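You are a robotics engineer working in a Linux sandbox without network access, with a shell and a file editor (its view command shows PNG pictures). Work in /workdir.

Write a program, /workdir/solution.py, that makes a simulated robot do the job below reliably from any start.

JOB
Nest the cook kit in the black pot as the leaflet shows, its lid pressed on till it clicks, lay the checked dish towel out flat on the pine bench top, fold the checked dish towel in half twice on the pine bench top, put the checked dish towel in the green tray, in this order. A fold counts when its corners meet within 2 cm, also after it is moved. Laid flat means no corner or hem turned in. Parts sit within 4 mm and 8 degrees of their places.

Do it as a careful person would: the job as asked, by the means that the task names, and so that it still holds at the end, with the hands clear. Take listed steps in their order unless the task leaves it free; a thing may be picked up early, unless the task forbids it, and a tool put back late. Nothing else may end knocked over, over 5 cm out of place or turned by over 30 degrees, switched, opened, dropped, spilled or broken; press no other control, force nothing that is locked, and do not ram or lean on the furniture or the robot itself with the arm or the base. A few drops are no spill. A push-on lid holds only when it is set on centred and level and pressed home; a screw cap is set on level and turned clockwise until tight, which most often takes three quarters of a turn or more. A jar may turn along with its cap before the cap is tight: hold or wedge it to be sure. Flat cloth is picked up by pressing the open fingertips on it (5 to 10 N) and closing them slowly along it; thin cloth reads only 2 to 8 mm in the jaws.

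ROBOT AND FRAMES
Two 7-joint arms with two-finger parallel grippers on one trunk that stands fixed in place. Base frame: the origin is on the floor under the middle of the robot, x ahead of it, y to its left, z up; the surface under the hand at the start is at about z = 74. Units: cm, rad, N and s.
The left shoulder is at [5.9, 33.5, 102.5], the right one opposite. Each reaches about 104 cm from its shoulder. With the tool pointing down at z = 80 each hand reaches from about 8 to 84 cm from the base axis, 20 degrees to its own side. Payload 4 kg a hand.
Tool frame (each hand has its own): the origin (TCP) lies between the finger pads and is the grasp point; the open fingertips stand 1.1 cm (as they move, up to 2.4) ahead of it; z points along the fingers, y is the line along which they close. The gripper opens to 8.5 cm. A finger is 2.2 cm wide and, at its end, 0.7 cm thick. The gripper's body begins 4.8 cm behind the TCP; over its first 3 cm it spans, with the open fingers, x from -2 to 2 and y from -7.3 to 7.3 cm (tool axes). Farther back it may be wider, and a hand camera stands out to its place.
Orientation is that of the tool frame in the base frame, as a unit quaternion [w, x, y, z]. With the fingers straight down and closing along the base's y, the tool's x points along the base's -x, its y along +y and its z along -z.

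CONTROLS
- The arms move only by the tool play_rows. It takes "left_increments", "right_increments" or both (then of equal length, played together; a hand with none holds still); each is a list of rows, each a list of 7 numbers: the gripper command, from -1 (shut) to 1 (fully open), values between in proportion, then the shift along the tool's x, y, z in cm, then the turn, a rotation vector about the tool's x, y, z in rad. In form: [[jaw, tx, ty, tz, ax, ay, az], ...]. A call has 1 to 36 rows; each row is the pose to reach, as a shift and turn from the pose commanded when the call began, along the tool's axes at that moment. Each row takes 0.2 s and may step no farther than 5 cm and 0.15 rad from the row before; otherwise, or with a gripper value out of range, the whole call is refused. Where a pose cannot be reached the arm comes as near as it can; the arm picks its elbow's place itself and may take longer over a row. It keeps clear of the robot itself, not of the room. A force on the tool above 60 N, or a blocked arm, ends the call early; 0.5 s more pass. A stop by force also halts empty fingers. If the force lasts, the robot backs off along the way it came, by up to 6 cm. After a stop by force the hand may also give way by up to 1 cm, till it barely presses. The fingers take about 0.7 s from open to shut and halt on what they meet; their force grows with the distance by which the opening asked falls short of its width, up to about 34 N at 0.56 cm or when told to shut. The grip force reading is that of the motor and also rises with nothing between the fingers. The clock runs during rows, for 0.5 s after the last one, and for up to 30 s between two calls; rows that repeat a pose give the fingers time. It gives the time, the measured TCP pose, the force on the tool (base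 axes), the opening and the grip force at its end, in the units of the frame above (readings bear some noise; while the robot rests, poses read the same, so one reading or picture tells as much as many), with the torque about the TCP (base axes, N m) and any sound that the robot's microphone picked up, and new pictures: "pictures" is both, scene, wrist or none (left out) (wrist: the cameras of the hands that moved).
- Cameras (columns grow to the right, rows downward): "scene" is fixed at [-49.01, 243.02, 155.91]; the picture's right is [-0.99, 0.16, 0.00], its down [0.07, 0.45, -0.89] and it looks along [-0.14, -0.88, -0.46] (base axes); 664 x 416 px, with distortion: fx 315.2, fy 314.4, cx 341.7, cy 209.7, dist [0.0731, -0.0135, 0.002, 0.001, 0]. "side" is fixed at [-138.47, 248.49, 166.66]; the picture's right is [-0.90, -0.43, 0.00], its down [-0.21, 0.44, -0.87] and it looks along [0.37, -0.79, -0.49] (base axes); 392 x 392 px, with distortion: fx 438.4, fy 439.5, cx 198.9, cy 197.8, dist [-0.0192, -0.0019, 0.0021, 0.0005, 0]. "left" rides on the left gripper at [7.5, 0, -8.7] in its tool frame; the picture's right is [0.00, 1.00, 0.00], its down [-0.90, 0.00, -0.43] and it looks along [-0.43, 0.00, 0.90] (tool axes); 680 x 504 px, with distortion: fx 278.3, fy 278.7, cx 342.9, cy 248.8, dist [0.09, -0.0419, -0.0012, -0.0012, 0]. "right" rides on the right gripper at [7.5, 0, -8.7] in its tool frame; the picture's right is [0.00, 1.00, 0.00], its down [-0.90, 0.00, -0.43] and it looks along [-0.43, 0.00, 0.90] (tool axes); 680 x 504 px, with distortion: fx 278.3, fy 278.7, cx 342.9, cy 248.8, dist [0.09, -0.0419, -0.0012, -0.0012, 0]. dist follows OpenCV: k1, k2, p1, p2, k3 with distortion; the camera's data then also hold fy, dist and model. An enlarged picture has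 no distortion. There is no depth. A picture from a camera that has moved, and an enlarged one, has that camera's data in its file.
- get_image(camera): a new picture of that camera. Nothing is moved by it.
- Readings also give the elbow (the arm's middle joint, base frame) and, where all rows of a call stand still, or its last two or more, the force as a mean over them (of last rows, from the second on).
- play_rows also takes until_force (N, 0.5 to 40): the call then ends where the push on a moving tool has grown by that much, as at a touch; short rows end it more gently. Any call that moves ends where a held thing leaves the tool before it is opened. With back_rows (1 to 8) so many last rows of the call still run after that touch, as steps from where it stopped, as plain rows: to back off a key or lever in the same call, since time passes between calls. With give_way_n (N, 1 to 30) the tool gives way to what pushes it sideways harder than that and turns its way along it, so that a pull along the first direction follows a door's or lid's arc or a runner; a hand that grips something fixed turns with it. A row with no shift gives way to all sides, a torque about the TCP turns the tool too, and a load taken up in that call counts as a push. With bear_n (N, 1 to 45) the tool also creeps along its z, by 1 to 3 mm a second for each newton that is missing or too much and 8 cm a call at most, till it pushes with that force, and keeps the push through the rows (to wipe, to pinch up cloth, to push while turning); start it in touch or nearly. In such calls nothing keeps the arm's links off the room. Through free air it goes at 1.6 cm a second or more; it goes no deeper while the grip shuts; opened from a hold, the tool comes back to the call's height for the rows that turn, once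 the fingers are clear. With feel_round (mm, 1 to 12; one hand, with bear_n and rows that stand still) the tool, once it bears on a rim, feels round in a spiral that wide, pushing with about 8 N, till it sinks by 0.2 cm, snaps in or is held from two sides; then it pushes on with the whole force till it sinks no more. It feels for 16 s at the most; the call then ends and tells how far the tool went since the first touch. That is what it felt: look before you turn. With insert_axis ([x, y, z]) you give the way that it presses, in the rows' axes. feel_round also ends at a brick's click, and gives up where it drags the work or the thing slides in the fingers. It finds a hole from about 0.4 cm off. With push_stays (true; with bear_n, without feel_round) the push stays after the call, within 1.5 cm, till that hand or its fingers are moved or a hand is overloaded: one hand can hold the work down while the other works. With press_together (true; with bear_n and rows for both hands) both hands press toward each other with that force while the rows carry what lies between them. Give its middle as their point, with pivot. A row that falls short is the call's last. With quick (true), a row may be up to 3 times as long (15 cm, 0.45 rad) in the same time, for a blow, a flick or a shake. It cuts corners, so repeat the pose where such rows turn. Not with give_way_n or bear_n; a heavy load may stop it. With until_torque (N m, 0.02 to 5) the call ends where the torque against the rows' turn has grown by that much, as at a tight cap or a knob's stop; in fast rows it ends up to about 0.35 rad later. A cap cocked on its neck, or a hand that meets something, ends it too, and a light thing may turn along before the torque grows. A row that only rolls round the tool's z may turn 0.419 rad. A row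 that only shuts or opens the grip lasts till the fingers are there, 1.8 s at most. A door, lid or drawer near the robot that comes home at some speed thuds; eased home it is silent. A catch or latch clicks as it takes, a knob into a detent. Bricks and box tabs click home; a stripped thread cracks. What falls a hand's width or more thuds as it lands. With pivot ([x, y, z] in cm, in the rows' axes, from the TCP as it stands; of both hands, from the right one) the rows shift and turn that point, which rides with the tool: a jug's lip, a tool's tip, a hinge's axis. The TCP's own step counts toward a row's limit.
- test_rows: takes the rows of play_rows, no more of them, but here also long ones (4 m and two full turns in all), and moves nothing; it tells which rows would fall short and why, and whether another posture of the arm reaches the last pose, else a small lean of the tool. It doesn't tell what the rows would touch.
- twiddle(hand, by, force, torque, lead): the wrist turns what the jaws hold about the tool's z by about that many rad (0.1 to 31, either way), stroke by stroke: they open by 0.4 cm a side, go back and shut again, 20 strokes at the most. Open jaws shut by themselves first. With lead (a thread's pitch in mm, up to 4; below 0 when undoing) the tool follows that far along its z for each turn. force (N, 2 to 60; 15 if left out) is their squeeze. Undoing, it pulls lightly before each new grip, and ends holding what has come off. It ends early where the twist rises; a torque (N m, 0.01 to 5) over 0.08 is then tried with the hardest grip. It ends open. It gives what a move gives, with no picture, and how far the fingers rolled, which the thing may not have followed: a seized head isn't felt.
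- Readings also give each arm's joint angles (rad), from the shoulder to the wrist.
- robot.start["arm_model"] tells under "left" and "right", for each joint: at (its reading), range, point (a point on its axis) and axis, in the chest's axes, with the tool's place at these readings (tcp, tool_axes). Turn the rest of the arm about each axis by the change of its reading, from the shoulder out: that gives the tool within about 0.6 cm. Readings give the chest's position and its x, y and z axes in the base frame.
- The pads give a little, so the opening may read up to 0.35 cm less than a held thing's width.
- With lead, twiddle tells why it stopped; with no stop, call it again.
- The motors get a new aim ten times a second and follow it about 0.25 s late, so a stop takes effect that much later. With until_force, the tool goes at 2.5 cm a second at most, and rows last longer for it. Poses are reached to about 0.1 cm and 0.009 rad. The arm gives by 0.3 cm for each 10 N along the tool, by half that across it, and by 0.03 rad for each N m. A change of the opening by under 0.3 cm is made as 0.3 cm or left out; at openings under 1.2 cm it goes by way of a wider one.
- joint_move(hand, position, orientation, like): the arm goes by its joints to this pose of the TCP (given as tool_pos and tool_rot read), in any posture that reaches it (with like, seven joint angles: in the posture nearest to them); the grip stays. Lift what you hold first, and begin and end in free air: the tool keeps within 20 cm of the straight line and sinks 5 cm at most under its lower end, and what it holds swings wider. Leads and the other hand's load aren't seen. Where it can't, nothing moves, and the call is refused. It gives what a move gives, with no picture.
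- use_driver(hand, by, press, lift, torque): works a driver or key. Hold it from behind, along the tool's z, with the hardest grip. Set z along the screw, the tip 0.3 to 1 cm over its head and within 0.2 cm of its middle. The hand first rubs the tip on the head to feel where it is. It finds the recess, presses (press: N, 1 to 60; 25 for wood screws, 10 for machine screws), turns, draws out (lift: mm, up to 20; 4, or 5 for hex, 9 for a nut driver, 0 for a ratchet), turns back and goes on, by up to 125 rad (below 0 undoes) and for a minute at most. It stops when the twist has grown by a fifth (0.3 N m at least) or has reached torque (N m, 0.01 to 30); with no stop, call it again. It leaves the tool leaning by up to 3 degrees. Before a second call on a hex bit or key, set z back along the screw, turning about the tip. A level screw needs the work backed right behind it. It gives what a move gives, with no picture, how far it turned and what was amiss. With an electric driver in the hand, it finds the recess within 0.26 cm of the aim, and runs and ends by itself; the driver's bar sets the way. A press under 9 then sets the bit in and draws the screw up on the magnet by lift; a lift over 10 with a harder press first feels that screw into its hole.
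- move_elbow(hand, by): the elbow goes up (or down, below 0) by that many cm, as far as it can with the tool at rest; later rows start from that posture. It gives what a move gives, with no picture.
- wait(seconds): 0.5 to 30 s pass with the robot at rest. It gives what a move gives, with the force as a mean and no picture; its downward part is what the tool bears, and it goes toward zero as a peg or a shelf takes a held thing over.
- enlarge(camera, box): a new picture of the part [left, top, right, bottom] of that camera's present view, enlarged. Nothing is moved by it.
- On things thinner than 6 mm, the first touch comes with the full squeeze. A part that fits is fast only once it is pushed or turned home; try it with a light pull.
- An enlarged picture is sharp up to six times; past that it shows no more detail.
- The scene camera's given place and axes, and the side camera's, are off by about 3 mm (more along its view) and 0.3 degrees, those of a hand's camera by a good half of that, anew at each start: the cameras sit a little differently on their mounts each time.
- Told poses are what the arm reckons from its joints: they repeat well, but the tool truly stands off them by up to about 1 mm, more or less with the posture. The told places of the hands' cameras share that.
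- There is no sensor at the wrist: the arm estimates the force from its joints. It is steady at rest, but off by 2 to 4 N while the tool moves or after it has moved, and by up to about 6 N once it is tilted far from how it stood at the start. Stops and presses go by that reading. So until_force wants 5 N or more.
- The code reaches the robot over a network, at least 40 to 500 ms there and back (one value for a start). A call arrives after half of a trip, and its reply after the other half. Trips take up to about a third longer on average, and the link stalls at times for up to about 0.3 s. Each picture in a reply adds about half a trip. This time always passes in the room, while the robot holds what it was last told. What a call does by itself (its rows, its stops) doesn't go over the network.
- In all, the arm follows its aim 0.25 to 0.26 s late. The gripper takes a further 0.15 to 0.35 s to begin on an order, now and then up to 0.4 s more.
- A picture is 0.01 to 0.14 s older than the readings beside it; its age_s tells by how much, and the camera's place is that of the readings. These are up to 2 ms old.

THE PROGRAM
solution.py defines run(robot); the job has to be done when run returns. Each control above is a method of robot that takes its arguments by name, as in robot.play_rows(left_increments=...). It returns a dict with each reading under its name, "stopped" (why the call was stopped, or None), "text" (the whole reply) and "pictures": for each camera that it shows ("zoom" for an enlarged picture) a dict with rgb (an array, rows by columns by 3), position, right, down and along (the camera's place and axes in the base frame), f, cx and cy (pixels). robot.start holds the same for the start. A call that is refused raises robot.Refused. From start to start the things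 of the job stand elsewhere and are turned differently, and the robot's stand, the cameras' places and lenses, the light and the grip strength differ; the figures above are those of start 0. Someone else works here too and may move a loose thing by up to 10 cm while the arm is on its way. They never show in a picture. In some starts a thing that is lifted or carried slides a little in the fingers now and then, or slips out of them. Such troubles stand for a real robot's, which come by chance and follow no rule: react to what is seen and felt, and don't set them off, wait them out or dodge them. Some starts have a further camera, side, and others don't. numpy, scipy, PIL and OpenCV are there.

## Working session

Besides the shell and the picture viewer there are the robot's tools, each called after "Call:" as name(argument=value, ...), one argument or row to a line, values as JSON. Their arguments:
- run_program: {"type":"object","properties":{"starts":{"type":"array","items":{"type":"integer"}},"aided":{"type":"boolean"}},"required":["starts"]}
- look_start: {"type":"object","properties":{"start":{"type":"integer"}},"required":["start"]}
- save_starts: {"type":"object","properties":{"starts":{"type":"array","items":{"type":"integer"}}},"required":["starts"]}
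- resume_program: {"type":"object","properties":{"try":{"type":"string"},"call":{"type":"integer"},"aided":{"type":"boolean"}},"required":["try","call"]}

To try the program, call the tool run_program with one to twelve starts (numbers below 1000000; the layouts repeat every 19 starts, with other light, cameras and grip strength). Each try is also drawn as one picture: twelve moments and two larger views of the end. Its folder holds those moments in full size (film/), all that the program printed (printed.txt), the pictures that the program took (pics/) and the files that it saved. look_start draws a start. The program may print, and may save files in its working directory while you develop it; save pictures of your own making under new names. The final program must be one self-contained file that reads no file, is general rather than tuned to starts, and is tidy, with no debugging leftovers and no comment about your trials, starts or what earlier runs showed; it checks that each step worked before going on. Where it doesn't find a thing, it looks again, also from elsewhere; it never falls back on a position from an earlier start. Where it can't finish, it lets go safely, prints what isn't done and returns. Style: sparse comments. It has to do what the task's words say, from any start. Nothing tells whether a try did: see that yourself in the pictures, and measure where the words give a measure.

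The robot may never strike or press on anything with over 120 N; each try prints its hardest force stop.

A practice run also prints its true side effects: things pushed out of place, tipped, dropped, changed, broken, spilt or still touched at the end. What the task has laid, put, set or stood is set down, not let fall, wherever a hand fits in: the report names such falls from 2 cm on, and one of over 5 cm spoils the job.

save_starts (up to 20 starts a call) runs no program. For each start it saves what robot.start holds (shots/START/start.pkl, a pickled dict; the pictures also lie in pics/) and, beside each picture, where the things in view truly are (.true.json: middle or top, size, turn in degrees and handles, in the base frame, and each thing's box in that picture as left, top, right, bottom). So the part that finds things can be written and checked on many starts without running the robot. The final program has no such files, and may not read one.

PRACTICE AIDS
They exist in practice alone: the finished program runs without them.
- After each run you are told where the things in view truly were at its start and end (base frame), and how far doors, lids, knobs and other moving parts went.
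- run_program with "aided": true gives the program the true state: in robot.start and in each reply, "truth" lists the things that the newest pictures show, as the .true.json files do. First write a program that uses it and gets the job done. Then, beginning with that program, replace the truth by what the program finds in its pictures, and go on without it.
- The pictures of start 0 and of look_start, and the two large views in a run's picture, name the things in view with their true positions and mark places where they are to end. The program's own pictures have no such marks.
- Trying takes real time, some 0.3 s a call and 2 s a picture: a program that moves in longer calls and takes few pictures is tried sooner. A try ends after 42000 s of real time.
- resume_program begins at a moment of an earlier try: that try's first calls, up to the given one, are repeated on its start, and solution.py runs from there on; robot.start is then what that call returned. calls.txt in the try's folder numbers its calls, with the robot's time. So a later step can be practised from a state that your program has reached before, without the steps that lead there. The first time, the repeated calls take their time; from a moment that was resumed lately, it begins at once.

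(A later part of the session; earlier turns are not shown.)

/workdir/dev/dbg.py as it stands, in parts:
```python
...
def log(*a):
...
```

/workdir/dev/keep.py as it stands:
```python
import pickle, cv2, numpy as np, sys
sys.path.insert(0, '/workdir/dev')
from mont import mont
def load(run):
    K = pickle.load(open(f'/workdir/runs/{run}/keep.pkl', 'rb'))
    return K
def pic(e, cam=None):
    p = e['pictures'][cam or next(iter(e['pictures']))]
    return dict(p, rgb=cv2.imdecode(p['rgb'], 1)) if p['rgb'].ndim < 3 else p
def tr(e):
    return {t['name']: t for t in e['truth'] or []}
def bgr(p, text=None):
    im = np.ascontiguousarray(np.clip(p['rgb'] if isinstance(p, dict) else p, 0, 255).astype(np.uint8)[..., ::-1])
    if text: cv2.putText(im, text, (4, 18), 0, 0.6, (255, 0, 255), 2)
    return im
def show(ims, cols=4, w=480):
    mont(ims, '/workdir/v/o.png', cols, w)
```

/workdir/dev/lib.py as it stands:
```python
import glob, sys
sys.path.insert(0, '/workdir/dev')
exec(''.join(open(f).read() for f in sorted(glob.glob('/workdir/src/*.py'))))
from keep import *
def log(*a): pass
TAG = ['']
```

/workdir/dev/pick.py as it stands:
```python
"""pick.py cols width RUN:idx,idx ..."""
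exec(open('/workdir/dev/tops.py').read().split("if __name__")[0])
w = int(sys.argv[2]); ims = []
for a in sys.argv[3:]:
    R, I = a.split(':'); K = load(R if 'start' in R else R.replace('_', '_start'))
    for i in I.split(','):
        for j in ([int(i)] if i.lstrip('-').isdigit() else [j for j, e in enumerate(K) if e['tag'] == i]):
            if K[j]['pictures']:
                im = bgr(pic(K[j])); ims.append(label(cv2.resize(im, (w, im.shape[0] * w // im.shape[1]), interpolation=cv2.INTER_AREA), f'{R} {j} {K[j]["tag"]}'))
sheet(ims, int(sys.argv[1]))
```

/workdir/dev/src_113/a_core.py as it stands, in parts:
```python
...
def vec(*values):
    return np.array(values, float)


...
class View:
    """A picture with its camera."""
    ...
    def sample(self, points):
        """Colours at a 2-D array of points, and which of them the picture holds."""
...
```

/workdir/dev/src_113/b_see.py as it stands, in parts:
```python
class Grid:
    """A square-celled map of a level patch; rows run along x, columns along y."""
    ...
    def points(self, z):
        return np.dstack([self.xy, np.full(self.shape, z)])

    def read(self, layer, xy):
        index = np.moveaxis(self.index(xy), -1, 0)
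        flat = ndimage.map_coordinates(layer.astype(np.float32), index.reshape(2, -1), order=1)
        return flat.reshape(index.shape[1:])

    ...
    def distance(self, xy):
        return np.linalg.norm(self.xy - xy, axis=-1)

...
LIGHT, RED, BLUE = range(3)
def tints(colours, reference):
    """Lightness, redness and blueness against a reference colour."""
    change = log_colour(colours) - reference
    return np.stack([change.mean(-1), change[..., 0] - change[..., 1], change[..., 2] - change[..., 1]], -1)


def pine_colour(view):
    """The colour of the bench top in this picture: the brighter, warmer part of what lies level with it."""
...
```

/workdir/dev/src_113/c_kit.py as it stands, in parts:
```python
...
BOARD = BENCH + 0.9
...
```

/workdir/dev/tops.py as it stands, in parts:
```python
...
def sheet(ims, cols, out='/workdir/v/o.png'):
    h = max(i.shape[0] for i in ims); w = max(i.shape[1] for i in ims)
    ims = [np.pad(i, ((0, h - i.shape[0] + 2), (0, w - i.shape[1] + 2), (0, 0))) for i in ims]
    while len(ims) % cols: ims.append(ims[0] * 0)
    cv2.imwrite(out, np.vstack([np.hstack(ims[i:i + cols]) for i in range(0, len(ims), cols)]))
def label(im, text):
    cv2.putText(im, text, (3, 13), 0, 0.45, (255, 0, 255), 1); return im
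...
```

```bash
cd /workdir && cat dev/tops.py && python3 -c "
import pickle
K=pickle.load(open('runs/113_start152/keep.pkl','rb'))
for t in K[-3]['truth']: print(t)
"; ls runs/113_start152; tail -30 runs/113_start152/log.txt | cut -c1-220
```

```text
"""Rectified views of a run's pictures: tops.py RUN [cols] [first] [last] [x0 x1 y0 y1]"""
import os
exec(open('/workdir/dev/lib.py').read())
def top(e, box=(16, 80, -55, 10), cell=0.2, marks=True):
    cam = next(iter(e['pictures'])); v = View(pic(e, cam))
    g = Grid((box[0], box[2]), (box[1], box[3]), cell)
    c, seen = v.sample(g.points(74.2)); im = bgr(c * seen[..., None])
    for p in tr(e).get('checked dish towel', {}).get('own_corners', []) if marks else []:
        i = g.index(p); cv2.circle(im, (int(i[1]), int(i[0])), 3, (0, 0, 255), 1)
    return np.ascontiguousarray(im[::-1, ::-1])
def sheet(ims, cols, out='/workdir/v/o.png'):
    h = max(i.shape[0] for i in ims); w = max(i.shape[1] for i in ims)
    ims = [np.pad(i, ((0, h - i.shape[0] + 2), (0, w - i.shape[1] + 2), (0, 0))) for i in ims]
    while len(ims) % cols: ims.append(ims[0] * 0)
    cv2.imwrite(out, np.vstack([np.hstack(ims[i:i + cols]) for i in range(0, len(ims), cols)]))
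def label(im, text):
    cv2.putText(im, text, (3, 13), 0, 0.45, (255, 0, 255), 1); return im
if __name__ == '__main__':
    A = sys.argv[1:]
    R = sorted(os.listdir('/workdir/runs'))[-1] if A[0] == '-' else A[0]
    K = load(R); lo, hi = (int(A[2]), int(A[3])) if len(A) > 3 else (0, 999)
    box = tuple(map(float, A[4:8])) if len(A) > 7 else (16, 80, -55, 10)
    cell = float(A[8]) if len(A) > 8 else 0.25
    sheet([label(top(e, box, cell), f'{i} {e["tag"]}') for i, e in enumerate(K) if lo <= i <= hi and e['tag']], int(A[1]))
{'name': 'windscreen ring', 'centre': [52.4, 9.0, 78.0], 'size': [9.3, 9.3, 5.6], 'yaw': -90.0, 'tilt': 0, 'foot_top_z': [75.2, 80.8]}
{'name': 'brass dish', 'centre': [52.2, 9.1, 76.2], 'size': [7.7, 7.7, 2.0], 'yaw': 75.0, 'tilt': 0, 'foot_top_z': [75.2, 77.2]}
{'name': 'purple can stove', 'centre': [52.4, 9.1, 77.7], 'size': [5.8, 5.8, 4.5], 'yaw': -90.0, 'tilt': 0, 'foot_top_z': [75.4, 79.9]}
{'name': 'orange flame cover', 'centre': [52.5, 9.1, 79.7], 'size': [6.5, 6.5, 3.6], 'yaw': -89.0, 'tilt': 0, 'foot_top_z': [77.9, 81.5]}
{'name': 'billy lid', 'centre': [52.3, 9.0, 83.4], 'size': [10.4, 10.4, 2.8], 'yaw': -14.0, 'tilt': 0, 'foot_top_z': [82.0, 84.8]}
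{'name': 'checked dish towel', 'centre': [44.1, -52.0, 75.3], 'corners': [[34.9, -42.2, 74.6], [37.0, -63.9, 74.5], [54.4, -61.7, 75.7], [47.3, -40.9, 76.8]], 'top_z': 77.8, 'own_corners': [[35.3, -42.1, 75.7], [35.6, -42.7, 74.5], [35.5, -42.2, 74.6], [34.9, -42.2, 74.6]], 'lies_open': 0.23}
{'name': 'pine bench top', 'top': [61.5, -20.5, 74.0], 'size': [121.0, 79.0], 'yaw': 90.0}
{'name': 'camp tray', 'top': [44.7, -53.6, 74.4], 'size': [28.4, 28.4], 'yaw': -90.0}
{'name': 'green tray', 'centre': [44.7, -53.6, 75.5], 'size': [29.0, 29.0, 3.0], 'yaw': -90.0, 'tilt': 0, 'foot_top_z': [74.0, 77.0]}
{'name': 'cook kit board', 'centre': [42.5, 16.0, 75.0], 'size': [28.0, 33.0, 2.1], 'yaw': -90.0, 'tilt': 0, 'foot_top_z': [74.0, 76.1]}
{'name': 'black billy pot', 'centre': [52.3, 9.0, 78.8], 'size': [10.0, 10.0, 7.8], 'yaw': -90.0, 'tilt': 0, 'foot_top_z': [74.9, 82.7]}
{'name': 'green camp t-shirt', 'centre': [71.1, -56.0, 77.5], 'corners': [[60.9, -49.6, 74.7], [67.3, -64.5, 75.0], [82.0, -62.7, 74.4], [73.9, -46.0, 74.6]], 'top_z': 86.8, 'own_corners': [[79.2, -56.4, 74.2], [71.6, -58.3, 74.1], [69.5, -46.1, 74.1], [77.2, -63.3, 74.3]], 'lies_open': 0.17, 'neck': [62.0, -50.7, 74.2]}
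calls.txt
film
film.png
keep.pkl
log.txt
pics
printed.txt
solution.py
[422 1026s p67] quartered towel 26,-25,0.9 27,-25,0.1 27,-24,0.1 26,-25,0.1 0.25 top 2.5 sides 0.8 1.5 0.7 0.6
[422 1026s p67] RESULT outline [17.42, 21.97] [4.0, 5.0] 20
[422 1026s p67]   loose [4.0, 5.0] 20
[424 1029s p68]   loose [4.0, 3.0] 9
[424 1029s p68] RESULT fan [0.25, 0.15] [-0.01, -0.07]
[425 1029s p68] RESULT checked max 1.5 [[-0.5, -0.1, 0.6], [0.8, 0.1, -0.2], [0.1, 0.3, -0.2], [-0.3, -0.2, -0.2]] at [26.5, -24.7, 0.3] top 2.5
[427 1036s p69]   tray [44.9, -67.0] [29.2, 28.6] 0.00 true [44.8, -66.7, 74.4] -90.00
[430 1044s p69]   rim 0.27 33.20
[435 1053s p70]   tray [44.9, -53.6] [28.8, 28.6] 0.00 true [44.7, -53.6, 74.4] -90.00
[440 1062s p71] stow towel 26,-25,0.9 27,-25,0.1 27,-24,0.1 26,-25,0.1 0.25 top 2.5 sides 0.8 1.5 0.7 0.6
[440 1062s p71]   loose [4.0, 5.0] 20
[450 1084s p72] stow towel 19,-10,0.6 20,-11,-0.5 20,-10,-0.4 19,-10,-0.5 0.25 top 2.5 sides 1.1 1.7 0.7 0.7
[450 1084s p72]   loose [4.0, 5.0] 20
[451 1084s p72] RESULT slid max 1.7 [[-0.3, 0.5, 0.8], [0.3, -0.7, -0.3], [0.3, -0.0, -0.2], [-0.3, 0.3, -0.3]] at [19.4, -10.4, -0.2] top 2.5
[451 1084s p72]   tip [19.01, -9.71] [19.05, -10.15] [0.1, -0.99]
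[454 1097s p72] RESULT corner grip 0.91 0.37 38.20 [20.83, -1.93, 126.6]
[455 1097s p72] RESULT gripped max 2.2 [[-0.1, 0.5, 0.8], [0.4, -0.8, -0.9], [0.4, -0.1, -0.2], [-0.5, 0.2, 0.3]] at [19.6, -10.8, 2.4] top 3.2
[463 1119s p73] RESULT laid max 2.2 [[-0.1, 0.5, 0.8], [0.3, -0.8, -0.9], [0.3, -0.0, -0.2], [-0.5, 0.2, 0.3]] at [35.5, -43.8, 3.8] top 4.6
[469 1130s p74]   tray [44.9, -53.6] [28.8, 28.6] 0.00 true [44.7, -53.6, 74.4] -90.00
[471 1130s p75] RESULT stowed max 1.4 [[-0.0, 0.2, 0.9], [0.3, -0.4, -0.3], [0.2, 0.1, -0.2], [-0.4, 0.1, -0.2]] at [35.3, -42.3, 0.8] top 3.8
[471 1130s p75] RESULT in tray 12.80 [17.32, 22.2] 317.24
[471 1130s p75]   loose [4.0, 5.0] 18
[473 1136s p76]   loose [2.0, 4.0] 8
[473 1136s p76] RESULT fan [0.4, 0.25] [-0.11, -0.06]
[474 1136s p76] RESULT checked max 1.4 [[-0.0, 0.2, 0.9], [0.3, -0.4, -0.3], [0.2, 0.1, -0.2], [-0.4, 0.1, -0.2]] at [35.3, -42.3, 0.8] top 3.8
[474 1136s p76] RESULT SUCCESS
[476 1141s p77]   tray [44.9, -53.5] [28.6, 28.6] 0.00 true [44.7, -53.6, 74.4] -90.00
[479 1149s p77]   rim 0.27 33.40
[484 1157s p78]   tray [40.23, -56.18] [28.82, 28.79] -2.92 true [40.1, -56.2, 74.4] -93.00
[486 1160s p78] RESULT final max 1.4 [[-0.0, 0.2, 0.9], [0.4, -0.5, -0.3], [0.2, 0.1, -0.2], [-0.4, 0.1, -0.2]] at [31.2, -44.4, 0.8] top 3.3
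```

```bash
cd /workdir && nproc && free -g | head -2 && for d in runs/113_start1*; do echo $d $(stat -c %y $d/log.txt | cut -c12-19) $(tail -1 $d/calls.txt | cut -c1-80); done; ls -ld --time-style=full-iso runs/112_start141 runs/113_start148
```

```text
2
               total        used        free      shared  buff/cache   available
Mem:               3           0           3           0           0           3
runs/113_start148 08:44:57 513 1045.5 s get_image
runs/113_start149 07:51:26 89 136.1 s get_image
runs/113_start150 09:09:01 667 1484.8 s get_image
runs/113_start151 07:56:52 223 437.1 s get_image
runs/113_start152 08:55:38 486 1160.1 s get_image
runs/113_start153 09:16:22 636 1443.5 s get_image
runs/113_start154 07:51:40 68 124.7 s get_image
runs/113_start155 09:17:30 673 1448.6 s get_image
runs/113_start156 09:12:13 661 1472.3 s get_image
runs/113_start157 09:06:49 695 1419.4 s get_image
runs/113_start158 09:14:54 719 1607.2 s get_image
runs/113_start159 08:54:37 626 1201.2 s get_image
drwxr-xr-x 4 agent agent 4096 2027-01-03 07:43:33.454577377 +0000 runs/112_start141
drwxr-xr-x 4 agent agent 4096 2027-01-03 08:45:37.170734438 +0000 runs/113_start148
```

```bash
cd /workdir && cat runs/113_start149/log.txt | cut -c1-160 | tail -22; cat runs/104_start124/log.txt | cut -c1-160 | tail -12; python3 -c "
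import pickle
for r in ('113_start149','104_start124'):
  K=pickle.load(open('runs/%s/keep.pkl'%r,'rb'))
  print(len(K))
for t in K[0]['truth']: print({k:v for k,v in t.items() if k in ('name','centre','size','top')})
"
```

```text
[15 34s p6]   hover [-0.15, 0.01] 0.70 true [0.12, -0.04] yaw 2.94 [0.0, 0.0]
[20 40s p7]   holds [-0.35, 0.0] 0.46 true [0.12, -0.06] 0.14
[22 42s p8]   pot [-0.12, 0.02] 0.77 true [0.04, -0.02]
[24 43s p9]   holds [-0.31, 0.05] 0.61 true [0.17, -0.1] 0.16
[27 51s p9]   lowered 0.09
[31 55s p10]   inspect pot [-0.02, 0.06] part [0.06, -0.02] 0.81 true [0.2, 0.0] 0.00 dish [0.0, 0.0] [-20.5, 16.6]
[33 58s p11] locate brass dish [-0.1, 0.04] 0.72 74.90 0.94
[36 63s p12]   hover [-0.12, 0.0] 0.62 true [0.1, -0.04] yaw 2.92 [0.0, 0.0]
[41 68s p13]   holds [-0.25, 0.07] 0.52 true [-0.01, -0.04] 0.10
[43 70s p14]   pot [-0.06, 0.02] 0.60 true [0.02, -0.06]
[45 72s p15]   holds [-0.2, 0.07] 0.52 true [0.14, 0.0] 0.19
[47 77s p15]   lowered 1.92
[52 82s p16]   inspect pot [0.01, 0.06] part [-0.07, -0.13] 0.81 true [0.0, -0.1] 0.00 dish [-0.07, -0.13] [0.0, -0.1]
[54 84s p17] locate can stove [-0.12, 0.06] 0.84 74.90 0.93
[57 88s p18]   hover [-0.12, 0.04] 0.73 true [0.12, -0.06] yaw 2.86 [0.0, 0.0]
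[61 93s p18]   width 3.80 0.00
[62 94s p18]    !! stopped in row 1 (left hand): the held thing left the tool; the commanded pose is now the measured one
[67 103s p19]   inspect pot [0.01, 0.06] part [0.15, -1.2] 0.37 true [0.7, 14.8] -0.45 dish [-0.07, -0.13] [0.0, -0.1]
[69 106s p20] locate can stove [-18.97, -7.53] 0.14 74.90 0.00
[75 115s p23] locate can stove [-0.13, 0.11] 0.74 74.00 0.07
[79 122s p25] locate can stove [-0.11, 0.07] 0.75 74.00 0.03
[85 131s p28] locate can stove [-0.11, 0.08] 0.74 74.00 0.02
[331 772s p63]   shift [-0.21, 0.0] 0.98
[332 772s p64]   shift [-0.33, -0.08] 0.82
[337 788s p64]   pinched l 0.84/10 r 0.84/40
[338 791s p64]   pinched l 0.59/32 r 0.84/40
[339 791s p64] RESULT pinched max 4.0 [[0.1, -2.2, 0.2], [-0.3, 1.7, 0.7], [-0.5, -1.1, -1.0], [0.6, 1.7, 0.2]] at [37.0, -20.9, 1.1] top 4.4
[344 805s p64] RESULT laid max 7.0 [[-3.6, -1.9, 0.1], [2.5, 1.4, 1.0], [-0.3, 1.1, -0.7], [1.6, -0.5, -0.5]] at [45.1, -35.3, 1.4] top 5.3
[351 821s p65] RESULT stowed max 6.8 [[-3.1, -2.3, 0.2], [2.2, 1.9, 0.9], [-0.4, 0.9, -0.6], [1.5, -0.4, -0.3]] at [41.3, -36.3, 1.3] top 4.1
[356 827s p68]   tray [48.6, -45.3] [28.6, 28.8] 0.00 true [48.3, -45.3, 74.4] -90.00
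[359 834s p68]   rim 0.28 36.40
[364 841s p69]   tray [53.07, -47.47] [28.95, 28.84] -9.71 true [52.8, -47.4, 74.4] -100.00
[367 845s p70] stack towel 44,-39,1.6 50,-36,2.2 47,-36,0.7 49,-38,1.0 0.27 top 4.1 sides 5.0 6.8 3.1 2.3
[368 845s p70] RESULT final max 6.8 [[-3.5, -1.8, 0.2], [2.4, 1.5, 0.8], [-0.3, 0.9, -0.7], [1.3, -0.7, -0.4]] at [47.4, -37.4, 1.4] top 4.1
31
71
{'name': 'windscreen ring', 'centre': [62.5, 23.5, 77.7], 'size': [9.3, 9.3, 5.6]}
{'name': 'brass dish', 'centre': [42.5, 22.7, 75.9], 'size': [7.7, 7.7, 2.0]}
{'name': 'purple can stove', 'centre': [51.5, 24.5, 77.2], 'size': [5.8, 5.8, 4.5]}
{'name': 'orange flame cover', 'centre': [51.8, 9.2, 76.7], 'size': [6.5, 6.5, 3.6]}
{'name': 'white fuel measure', 'centre': [50.5, 16.2, 75.7], 'size': [2.8, 2.8, 1.6]}
{'name': 'billy lid', 'centre': [41.3, 10.0, 76.3], 'size': [10.4, 10.4, 2.8]}
{'name': 'checked dish towel', 'centre': [61.7, -18.7, 76.1]}
{'name': 'pine bench top', 'top': [71.5, -20.5, 74.0], 'size': [121.0, 79.0]}
{'name': 'camp tray', 'top': [52.7, -47.8, 74.4], 'size': [28.4, 28.4]}
{'name': 'cook kit board', 'centre': [52.5, 16.0, 75.0], 'size': [28.0, 33.0, 2.1]}
{'name': 'black billy pot', 'centre': [62.3, 8.8, 78.8], 'size': [10.0, 10.0, 7.8]}
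```

```bash
cd /workdir && cat runs/113_start149/printed.txt; sed -n 56,66p runs/113_start149/calls.txt; grep -l "held thing left" runs/*/log.txt | while read f; do echo $f; grep -B3 -A1 "held thing left" $f | head -6 | cut -c1-170; done | tail -70
```

```text
Not done: the can stove is not nested; the towel is not laid flat, folded or put in the tray.
56 87.8 s play_rows
57 87.9 s get_image
58 89.4 s play_rows
59 91.0 s play_rows
60 91.9 s play_rows
61 93.3 s play_rows
62 93.7 s play_rows
63 98.2 s play_rows
64 99.6 s play_rows
65 101.1 s play_rows
66 103.2 s play_rows
[238 439s p55]   pinched l 0.24/36 r 0.16/22
[239 444s p55]    !! stopped in row 21 (right hand): the held thing left the tool; the commanded pose is now the measured one
[239 444s p55] UPSET stopped in row 21 (right hand): the held thing left the tool; the commanded pose is now the measured one
[250 468s p56] state towel 49,-26,0.1 42,-20,2.0 45,-4,0.1 46,-23,2.9 0.27 top 4.9 sides 5.2 9.1 16.9 19.6
runs/104_start133/log.txt
[348 684s p57]   pinched l 0.99/26
[349 686s p57]   pinched l 0.99/26
[350 688s p57]   pinched l 0.99/27
[354 700s p57]    !! stopped in row 2 (left hand): the held thing left the tool; the commanded pose is now the measured one
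[354 700s p57] UPSET stopped in row 2 (left hand): the held thing left the tool; the commanded pose is now the measured one
[365 722s p58] state towel 41,-36,0.1 40,-40,0.1 48,-22,0.1 44,-8,0.1 0.28 top 7.9 sides 27.8 4.0 20.1 13.8
runs/109_start124/log.txt
[8 108s p3] slow [54.73, 19.57, 90.16] [0.07, 0.03, -3.86] 4.65 17.90 
[10 110s p4] slow [55.95, 17.8, 90.04] [0.05, 0.1, -3.84] 4.65 18.10 
[12 111s p5] slow [57.04, 16.22, 90.11] [0.06, 0.08, -3.91] 4.65 18.20 
[13 113s p5]    !! stopped in row 3 (left hand): the held thing left the tool; the commanded pose is now the measured one
[14 113s p6] slow [58.18, 14.6, 90.12] [-1.28, 0.8, -12.32] 4.09 0.10 
runs/111_start139/log.txt
[356 862s p56] tip towel 34,-21,0.2 29,-23,0.2 37,-11,0.2 38,10,23.7 0.30 top 23.7 sides 38.9 5.4 14.3 31.7
[363 879s p57]   pinched r 0.09/22
[371 902s p57]   pinched r 0.27/22
[373 910s p57]    !! stopped in row 17 (left hand): the held thing left the tool; the commanded pose is now the measured one
[373 910s p57] UPSET stopped in row 17 (left hand): the held thing left the tool; the commanded pose is now the measured one
[384 934s p58] state towel 42,-32,2.0 38,-34,0.2 43,-22,0.1 46,-14,0.1 0.18 top 6.9 sides 19.1 4.8 13.7 8.4
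runs/111_start142/log.txt
[56 105s p18]   hover [-0.14, 0.02] 0.73 true [0.21, -0.13] yaw 2.93 [0.0, 0.0]
[60 116s p18]   width 4.64 4.20
[61 118s p18]    !! heard: thud
[61 118s p18]    !! stopped in row 4 (left hand): the held thing left the tool; the commanded pose is now the measured one
[62 120s p18]    !! heard: thud, thud
runs/111_start145/log.txt
[501 1246s p77]   pinched l 0.45/23
[504 1256s p77] span 43.47
[513 1278s p78] tip towel 48,-10,0.1 44,1,1.2 39,24,22.0 44,24,8.1 0.22 top 25.1 sides 35.3 12.3 31.2 14.8
[519 1290s p79]    !! stopped in row 2 (right hand): the held thing left the tool; the commanded pose is now the measured one
[520 1291s p79]   pinched r 0.28/24
--
runs/113_start148/log.txt
[247 475s p47]   sees [9.0, 10.0] 90
[249 480s p48]   shift [-0.13, -0.08] 0.99
[250 480s p49]   shift [-0.25, -0.25] 0.96
[254 488s p49]    !! stopped in row 9 (left hand): the held thing left the tool; the commanded pose is now the measured one
[255 490s p49]   pinched l 0.24/45 r 0.17/45
--
runs/113_start149/log.txt
[54 84s p17] locate can stove [-0.12, 0.06] 0.84 74.90 0.93
[57 88s p18]   hover [-0.12, 0.04] 0.73 true [0.12, -0.06] yaw 2.86 [0.0, 0.0]
[61 93s p18]   width 3.80 0.00
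[62 94s p18]    !! stopped in row 1 (left hand): the held thing left the tool; the commanded pose is now the measured one
[67 103s p19]   inspect pot [0.01, 0.06] part [0.15, -1.2] 0.37 true [0.7, 14.8] -0.45 dish [-0.07, -0.13] [0.0, -0.1]
runs/113_start150/log.txt
[480 983s p86]   pinched l 1.28/21
[481 986s p86]   pinched l 1.25/19
[482 988s p86]   pinched l 1.25/20
[485 998s p86]    !! stopped in row 11 (left hand): the held thing left the tool; the commanded pose is now the measured one
[485 998s p86] UPSET stopped in row 11 (left hand): the held thing left the tool; the commanded pose is now the measured one
[496 1022s p87] state towel 53,-24,0.5 56,-2,0.2 54,-4,0.2 48,-20,0.9 0.19 top 7.0 sides 6.1 21.8 2.6 16.8
runs/113_start153/log.txt
[175 325s p40]   tips 0.13
[177 329s p41]   shift [0.0, 0.08] 0.98
[182 339s p41]   pinched l 0.21/36
[184 346s p41]    !! stopped in row 5 (left hand): the held thing left the tool; the commanded pose is now the measured one
[184 346s p41] UPSET stopped in row 5 (left hand): the held thing left the tool; the commanded pose is now the measured one
[195 369s p42] state towel 49,-30,0.2 51,-16,1.3 49,-11,0.1 48,-5,1.3 0.20 top 7.4 sides 25.4 14.1 5.1 7.0
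runs/113_start156/log.txt
[60 102s p18]   width 4.64 17.10
[62 104s p19]   pot [0.0, 0.0] 0.68 true [0.01, 0.08]
[63 106s p19]    !! heard: thud
[63 106s p19]    !! stopped in row 4 (left hand): the held thing left the tool; the commanded pose is now the measured one
[69 116s p20]   inspect pot [-0.01, -0.08] part [-0.48, 0.12] 0.89 true [-0.5, 0.1] 0.05 dish [0.09, -0.23] [0.0, -0.2]
```

```bash
cd /workdir && python3 dev/pick.py 3 560 113_149:17,18,21,23 104_124:18,21,22,23,24
```

```text
(no output)
```

View /workdir/v/o.png

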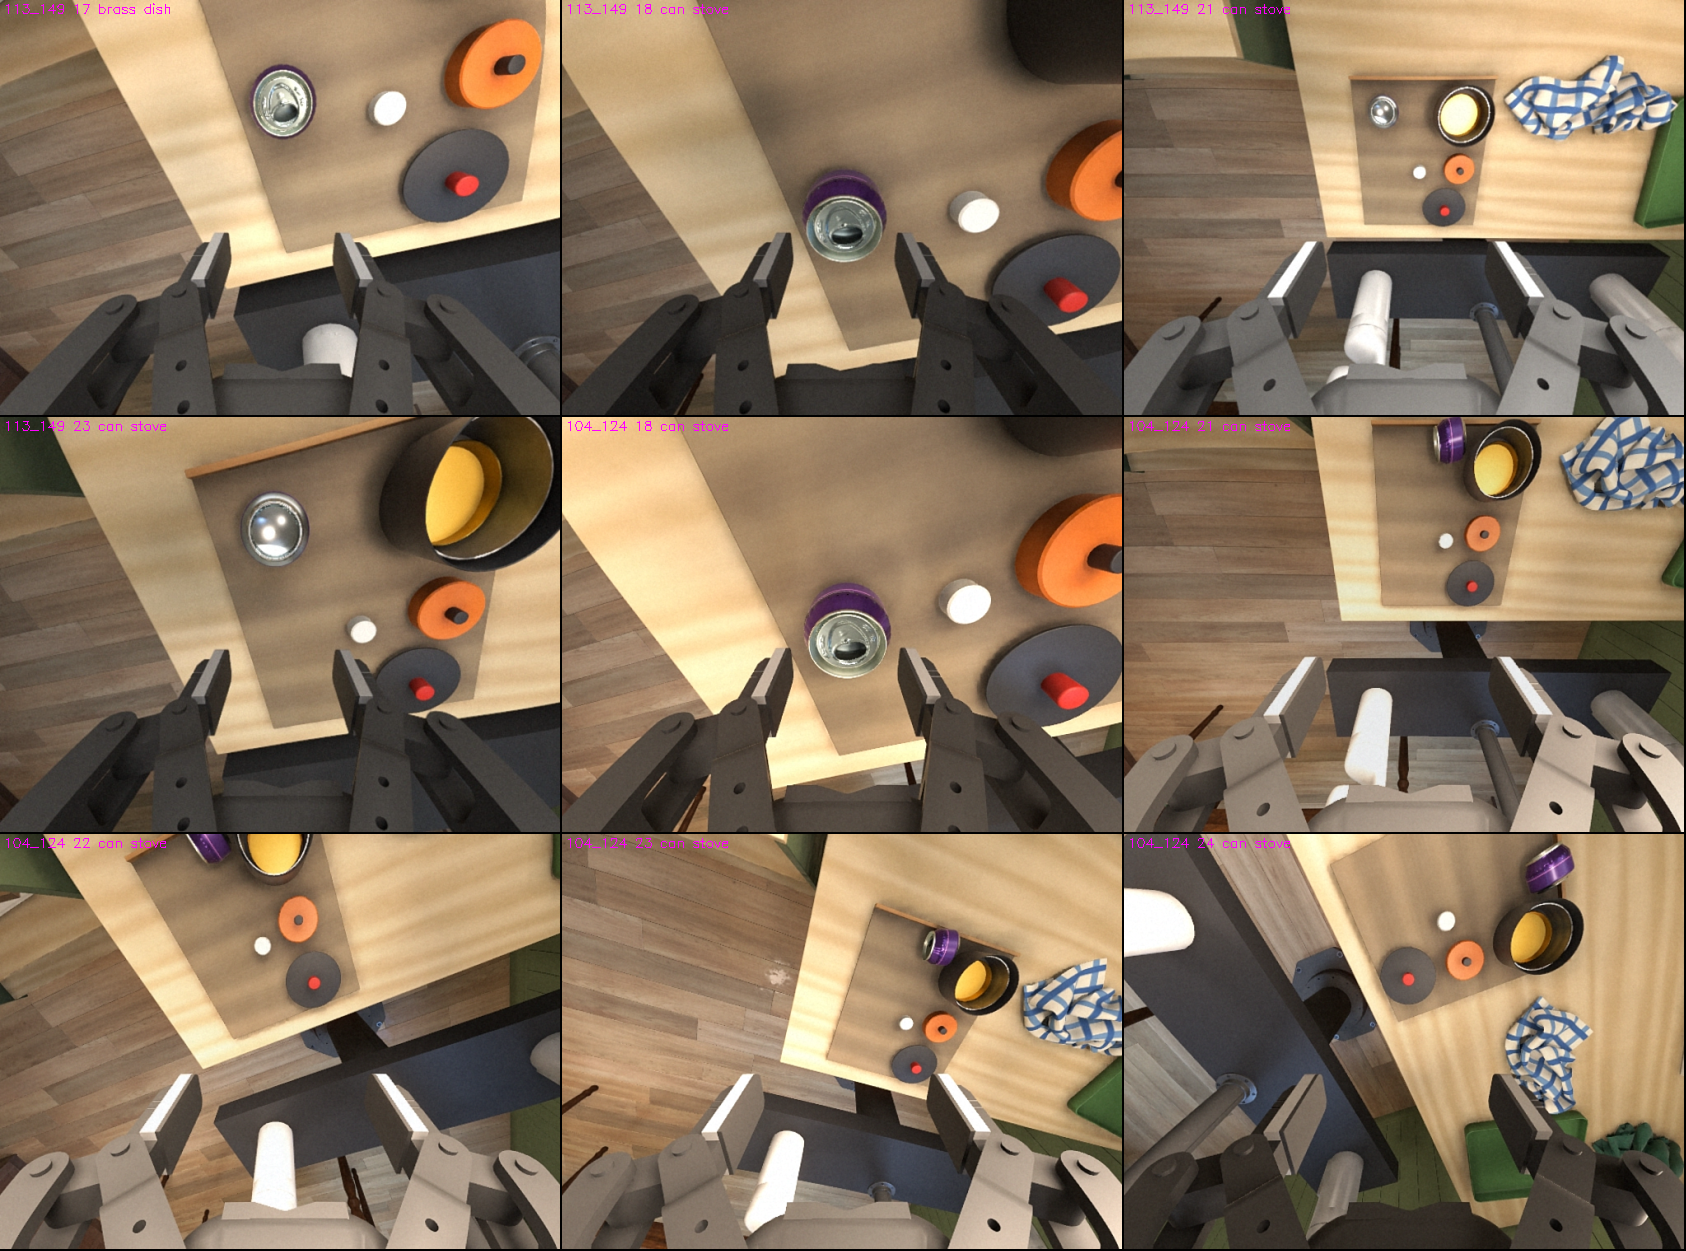

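```bash
cd /workdir && python3 - <<'E'
import glob,re
for f in sorted(glob.glob('runs/*/log.txt')):
    L=open(f).read().split('\n')
    if not any('locate' in l for l in L): continue
    part=None; out=[]
    for l in L:
        m=re.search(r'locate (\w+ ?\w*) \[',l)
        if m: part=m.group(1).split()[-1][:4]; out.append('|'+part)
        if ' width ' in l: out.append('w'+'/'.join(l.split()[-2:]))
        if ' lowered ' in l: out.append('L'+l.split()[-1])
        if '  lid ' in l: out.append('L'+l.split('lid')[1].split()[0])
        if 'held thing left' in l: out.append('SLIP')
        if 'kit ok' in l: break
    s=' '.join(out); s=re.sub(r'(w\S+) w\S+',r'\1',s); s=re.sub(r'/(\d+)\.\d+',r'/\1',s)
    print(f[5:-8],s[:190])
E
```

```text
024_start10 |ring |ring |ring |ring |ring |ring |ring |ring
024_start13 |ring |ring |ring |ring |ring |ring |ring |ring
024_start2 |ring |ring |ring |ring |ring |ring |ring |ring
025_start10 |ring L0.20 |dish L1.99 |stov L0.05 |cove |cove |cove |cove
025_start13 |ring L0.14 |dish L2.13 |stov L-0.07 |cove L0.01 |meas L-0.04 |lid |lid L0.11
025_start2 |ring |ring L0.16 |dish L2.07 |stov L0.02 L0.04 |cove L0.12 |meas L0.03 |lid L0.13
026_start41 |ring L0.61 |dish L2.00 |stov w4.75/17 L0.01 |cove w1.40/26 L-0.03 |meas w2.81/18 L0.01 |lid w2.12/27 L-0.18
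026_start42 |ring L0.14 |dish L1.92 |stov w4.64/20 L-0.02 w4.64/16 L0.03 w4.75/16 L-0.07 w4.75/16 L0.04 |cove w1.36/43 L0.07 |meas w2.75/16 L-0.00 |lid w2.11/43 L0.07
026_start44 |ring L0.42 |dish L1.99 |stov w4.67/17 L0.02 |cove w1.35/31 L0.06 |meas w2.80/18 L0.06 |lid w2.15/31 L0.12
026_start45 |ring L0.25 |dish L1.96 |stov w4.72/5 L-0.04 |cove w1.35/21 L-0.05 |meas w2.81/20 L-0.05 |lid w2.13/21 L0.08
026_start47 |ring L0.12 |dish L2.02 |stov w4.62/17 L-0.03 |cove w1.36/30 L0.08 |meas w2.75/18 L-0.00 |lid w2.11/30 L-0.23
026_start49 |ring L0.19 |dish L2.08 |stov w4.60/17 SLIP |stov
037_start10 
072_start112 |ring L0.22 |dish L1.94 |stov w4.76/17 L0.12 |cove w1.40/38 L-0.01 |meas w2.76/18 L0.03 |lid w2.16/38 L0.21
072_start113 |ring L0.21 |dish L1.99 |stov w4.69/18 L0.01 w4.64/19 L0.06 w4.64/18 L0.06 w4.60/18 L0.06 |cove w1.36/40 L0.01 |meas w2.75/19 L0.01 |lid w2.16/40 L0.12
072_start114 |ring L0.35 |dish L2.00 |stov w4.66/4 L0.01 |cove w1.37/20 L0.07 |meas w2.77/20 L-0.02 |lid w2.11/21 L0.20
072_start115 |ring L0.14 |dish L1.96 |stov w4.75/18 L-0.02 |cove w1.36/28 L0.04 |meas w2.75/18 L-0.05 |lid |lid |lid w2.11/27 L0.21
072_start116 |ring L0.30 |dish L2.13 |stov w4.76/19 L0.04 w4.68/18 L0.09 w4.68/18 L0.07 w4.68/18 L0.05 |cove w1.36/24 L0.04 |meas w2.80/18 L0.07 |lid w2.16/24 L0.18
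072_start117 |ring L0.26 |dish L1.95 |stov w4.76/17 L0.00 |cove w1.39/23 L0.01 |meas w2.81/18 L-0.02 |lid w2.12/22 L0.20
072_start118 |ring L0.16 |dish L1.94 |stov w4.65/17 L0.03 w4.75/17 L0.04 |cove w1.35/30 L-0.02 |meas w2.81/17 L0.01 |lid w2.11/30 L-0.24
072_start119 |ring L0.20 |dish L2.04 |stov w4.64/16 L0.05 |cove w1.36/44 L0.05 |meas w2.75/17 L0.04 |lid w2.12/45 L0.16
072_start120 |ring L0.32 |dish L1.96 |stov w4.58/16 L0.06 |cove w1.36/30 L0.05 |meas w2.76/17 L0.01 |lid w2.17/30 L0.09
072_start121 |ring L0.21 |dish L1.93 |stov w4.73/15 L-0.02 |cove w1.37/27 L0.06 |meas w2.81/17 L-0.08 |lid w2.11/26 L-0.15
072_start122 |ring L0.28 |dish L1.98 |stov w4.67/17 L-0.01 |cove w1.39/38 L0.00 |meas w2.75/18 L-0.06 |lid w2.12/38 L0.11
072_start123 |ring L0.12 |dish L2.00 |stov w4.65/16 L-0.02 |cove w1.35/38 L-0.03 |meas w2.77/18 L-0.01 |lid w2.11/38 L0.19
104_start124 |ring L0.24 |dish L1.97 |stov w4.65/18 SLIP |stov
104_start125 |ring L0.14 |dish L1.99 |stov w4.64/20 L-0.01 |cove w1.37/36 L0.05 |meas w2.81/17 L-0.03 |lid w2.12/35 L0.11
104_start126 |ring L0.22 |dish L1.97 |stov w4.77/17 L0.02 |cove w1.41/39 L0.02 |meas w2.80/18 L-0.03 |lid w2.11/40 L0.15
104_start127 |ring L0.15 |dish L2.05 |stov w4.76/17 L-0.03 |cove w1.36/38 L0.00 |meas w2.76/17 L0.01 |lid w2.16/39 L0.10
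104_start128 |ring L0.23 |dish L1.97 |stov w4.64/17 L-0.01 |cove w1.36/27 L-0.01 |meas w2.76/17 L-0.06 |lid w2.12/26 L0.13
104_start129 |ring L0.19 |dish L1.93 |stov w4.73/18 L0.00 |stov |stov w4.76/18 L2.53 w4.76/17 L-0.03 w4.76/18 L0.03 |cove w1.35/32 L-0.03 |meas w2.81/19 L-0.08 |lid w2.16/32 L0.11
104_start130 |ring L0.17 |dish L1.99 |stov w4.60/17 L0.10 |stov |stov |stov |stov w4.76/18 L-0.06 w4.76/16 L0.04 |stov w4.68/17 L0.00 SLIP SLIP SLIP SLIP SLIP SLIP
104_start131 |ring L0.26 |dish |dish |dish L7.19
104_start132 |ring L0.19 |dish L2.01 |stov w4.67/17 L-0.03 |cove w1.36/25 L0.00 |meas w2.75/17 L0.05 |lid w2.16/25 L-0.28
104_start133 |ring L0.33 |dish L1.95 |stov w4.68/17 L0.01 |cove w1.35/27 L0.02 |meas w2.76/15 L-0.04 |lid w2.13/27 L0.08
104_start134 |ring L0.17 |dish L2.05 |stov w4.75/17 L0.01 |cove w1.37/23 L0.08 |meas w2.77/18 L0.02 |lid w2.13/24 L0.16
104_start135 |ring L0.16 |dish |dish |dish L1.96 |stov w4.71/18 L0.01 |cove w1.36/27 L0.08 |meas w2.81/18 L-0.00 |lid w2.16/28 L0.18
111_start136 |ring L0.36 |dish L1.99 |stov w4.76/18 L0.06 |cove w1.36/41 L0.09 |meas w2.80/19 L-0.09 |lid w2.13/41 L0.21
111_start137 |ring L0.22 |dish L1.99 |stov w4.64/17 L0.08 |cove w1.36/28 L0.10 |meas w2.80/18 L0.06 |lid w2.12/28 L0.18
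111_start138 |ring L0.17 |dish L2.02 |stov w4.64/17 L-0.05 |cove w1.36/28 L-0.01 |meas w2.75/19 L-0.00 |lid w2.11/28 L0.14
111_start139 |ring L0.27 |dish L1.95 |stov w4.67/5 L-0.04 |cove w1.36/21 L0.08 |meas w2.81/21 L-0.06 |lid w2.16/22 L0.18
111_start140 |ring L0.35 |dish L2.01 |stov w4.71/17 L0.01 |cove w1.36/31 L0.02 |meas w2.79/18 L0.06 |lid w2.11/31 L0.11
111_start141 |ring L0.34 |dish L1.95 |stov w4.68/18 L0.04 |cove w1.36/24 L0.03 |meas w2.76/18 L-0.01 |lid w2.12/24 L0.08
111_start142 |ring L0.12 |dish L2.03 |stov w4.64/4 SLIP |stov
111_start143 |ring L0.26 |dish L2.03 |stov w4.64/17 L0.09 |cove w1.41/23 L-0.02 |meas w2.82/17 L0.05 |lid w2.11/22 L0.19
111_start144 |ring L0.06 |dish L1.99 |stov w4.64/17 L-0.06 |cove |cove w1.36/22 |cove w1.36/22 L0.02 |meas w2.75/18 L-0.00 |lid w2.16/22 L0.16
111_start145 |ring L0.14 |dish L1.87 |stov w4.76/17 L-0.06 |cove w1.37/24 L-0.01 |meas w2.77/17 L-0.00 |lid w2.13/23 L0.07
111_start146 |ring L0.14 |dish L2.14 |stov w4.75/17 L0.04 |cove w1.35/38 L-0.03 |meas w2.75/18 L0.12 |lid w2.15/37 L0.14
111_start147 |ring L0.24 |dish L1.99 |stov |stov |stov w4.60/18 L0.00 |cove w1.37/33 L0.03 |meas w2.75/19 L-0.01 |lid w2.13/34 L0.14
113_start148 |ring L0.28 |dish L2.05 |stov w4.73/16 L-0.03 |cove w1.37/44 L0.05 |meas w2.81/18 L-0.01 |lid w2.16/44 L0.10
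113_start149 |ring L0.09 |dish L1.92 |stov w3.80/0 SLIP |stov |stov |stov |stov
113_start150 |ring L2.75 |ring L0.17 |dish L2.02 |stov w4.67/4 L-0.05 |cove |cove |cove w1.34/20 L0.12 |meas w2.75/19 L0.05 |lid w2.18/20 L0.54 L0.54 L0.53 L0.53 L0.54 L0.51 L0.51 |lid w2.18/20 L0.15
113_start151 |ring L0.19 |dish L1.95 |stov w4.67/20 L-0.04 |cove |cove |cove w1.41/42 |cove w1.41/43 |cove w1.41/42 |cove w1.41/42 |cove w1.41/31 |cove w1.41/42 |cove w1.41/42 |cove
113_start152 |ring L0.17 |dish L1.90 |stov w4.69/17 L0.04 |cove w1.36/37 L0.08 |meas w2.75/18 L-0.03 |lid w2.11/37 L0.07
113_start153 |ring L0.12 |dish L1.97 |stov w4.76/17 L0.01 |cove w1.35/35 L0.07 |meas w2.76/17 L0.09 |lid w2.13/35 L0.18
113_start154 |ring L0.18 |dish |dish |dish
113_start155 |ring L0.35 |dish L1.99 |stov w4.73/17 L0.03 |cove w1.39/39 L-0.01 |meas w2.81/19 L-0.15 |lid w2.11/39 L0.14
113_start156 |ring L0.22 |dish L2.06 |stov w4.64/17 SLIP w4.72/17 L0.03 |cove w1.36/27 L0.05 |meas w2.80/17 L-0.01 |lid w2.12/27 L0.22
113_start157 |ring L0.18 |dish L2.02 |stov w4.63/17 L-0.01 |cove w1.36/37 L0.05 |meas w2.76/17 L0.01 |lid w2.11/37 L0.13
113_start158 |ring L0.39 |dish L2.06 |stov w4.71/17 L0.04 |cove w1.37/43 L0.01 |meas w2.77/17 L0.01 |lid w2.17/43 L0.12
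113_start159 |ring L2.63 |ring L0.23 |dish L1.99 |stov w4.71/18 L6.91 |stov w4.71/18 L-0.04 |cove w1.37/34 L0.03 |meas w2.81/19 L-0.04 |lid w2.13/34 L0.11
```

```bash
cd /workdir && cat dev/lib.py && cat > /tmp/p.py <<'E'
exec(open('/workdir/dev/tops.py').read().split("if __name__")[0])
import glob
ims=[]
for R,I in (('113_start149',(21,22,23,24,26,27)),('104_start124',(21,22,23,24,25,26)),('026_start49',(21,22,23,24,25,26))):
    K=load(R)
    for i in I:
        if i>=len(K): continue
        v=View(pic(K[i])); pine=pine_colour(v)
        t=tr(K[i]).get('purple can stove')
        c=np.array(t['centre'][:2]) if t else vec(55,20)
        g=Grid(c-14,c+14,0.2); col,seen=v.sample(g.points(BOARD+2.9)); ti=tints(col,pine)
        m=seen&(ti[...,RED]>0.0)&(ti[...,BLUE]>0.3)
        im=bgr(col*seen[...,None]); im2=im.copy(); im2[m]=(0,255,0)
        near=g.distance(c)<3
        print(R,i,t and (t['centre'],t['tilt']), 'area',m.sum()*.04, (m&near).sum()*.04, np.round(np.median(ti[m&near],0),2) if (m&near).any() else '')
        ims.append(label(np.hstack([im,im2]).copy(),f'{R[-3:]} {i}'))
sheet(ims,6)
E
python3 /tmp/p.py
```

```text
import glob, sys
sys.path.insert(0, '/workdir/dev')
exec(''.join(open(f).read() for f in sorted(glob.glob('/workdir/src/*.py'))))
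from keep import *
def log(*a): pass
TAG = ['']
113_start149 21 ([53.0, 28.5, 77.2], 180) area 0.0 0.0 
113_start149 22 ([53.0, 28.5, 77.2], 180) area 2.8000000000000003 2.52 [-1.1   0.08  0.49]
113_start149 23 ([53.0, 28.5, 77.2], 180) area 0.36 0.36 [-0.51  0.01  0.33]
113_start149 24 ([53.0, 28.5, 77.2], 180) area 0.0 0.0 
113_start149 26 ([53.0, 28.5, 77.2], 180) area 0.0 0.0 
113_start149 27 ([53.0, 28.5, 77.2], 180) area 3.0 2.8000000000000003 [-1.07  0.06  0.47]
104_start124 21 ([65.8, 17.1, 77.8], 90) area 21.84 21.16 [-0.8   0.27  0.82]
104_start124 22 ([65.8, 17.1, 77.8], 90) area 11.84 11.8 [-0.91  0.3   0.89]
104_start124 23 ([65.8, 17.1, 77.8], 90) area 23.12 21.0 [-0.72  0.27  0.83]
104_start124 24 ([65.8, 17.1, 77.8], 90) area 23.64 21.48 [-0.87  0.28  0.82]
104_start124 25 ([65.8, 17.1, 77.8], 90) area 0.0 0.0 
104_start124 26 ([65.8, 17.1, 77.8], 90) area 19.96 19.44 [-0.76  0.25  0.79]
026_start49 21 ([34.6, 21.1, 77.2], 180) area 4.08 0.72 [-0.76  0.06  0.57]
026_start49 22 ([34.6, 21.1, 77.2], 180) area 4.16 0.36 [-0.7   0.03  0.41]
026_start49 23 ([34.6, 21.1, 77.2], 180) area 3.68 1.24 [-0.89  0.07  0.55]
026_start49 24 ([34.6, 21.1, 77.2], 180) area 12.0 1.72 [-0.85  0.07  0.57]
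026_start49 25 ([34.6, 21.1, 77.2], 180) area 0.88 0.88 [-0.77  0.05  0.38]
026_start49 26 ([34.6, 21.1, 77.2], 180) area 3.24 1.48 [-0.84  0.11  0.55]
```

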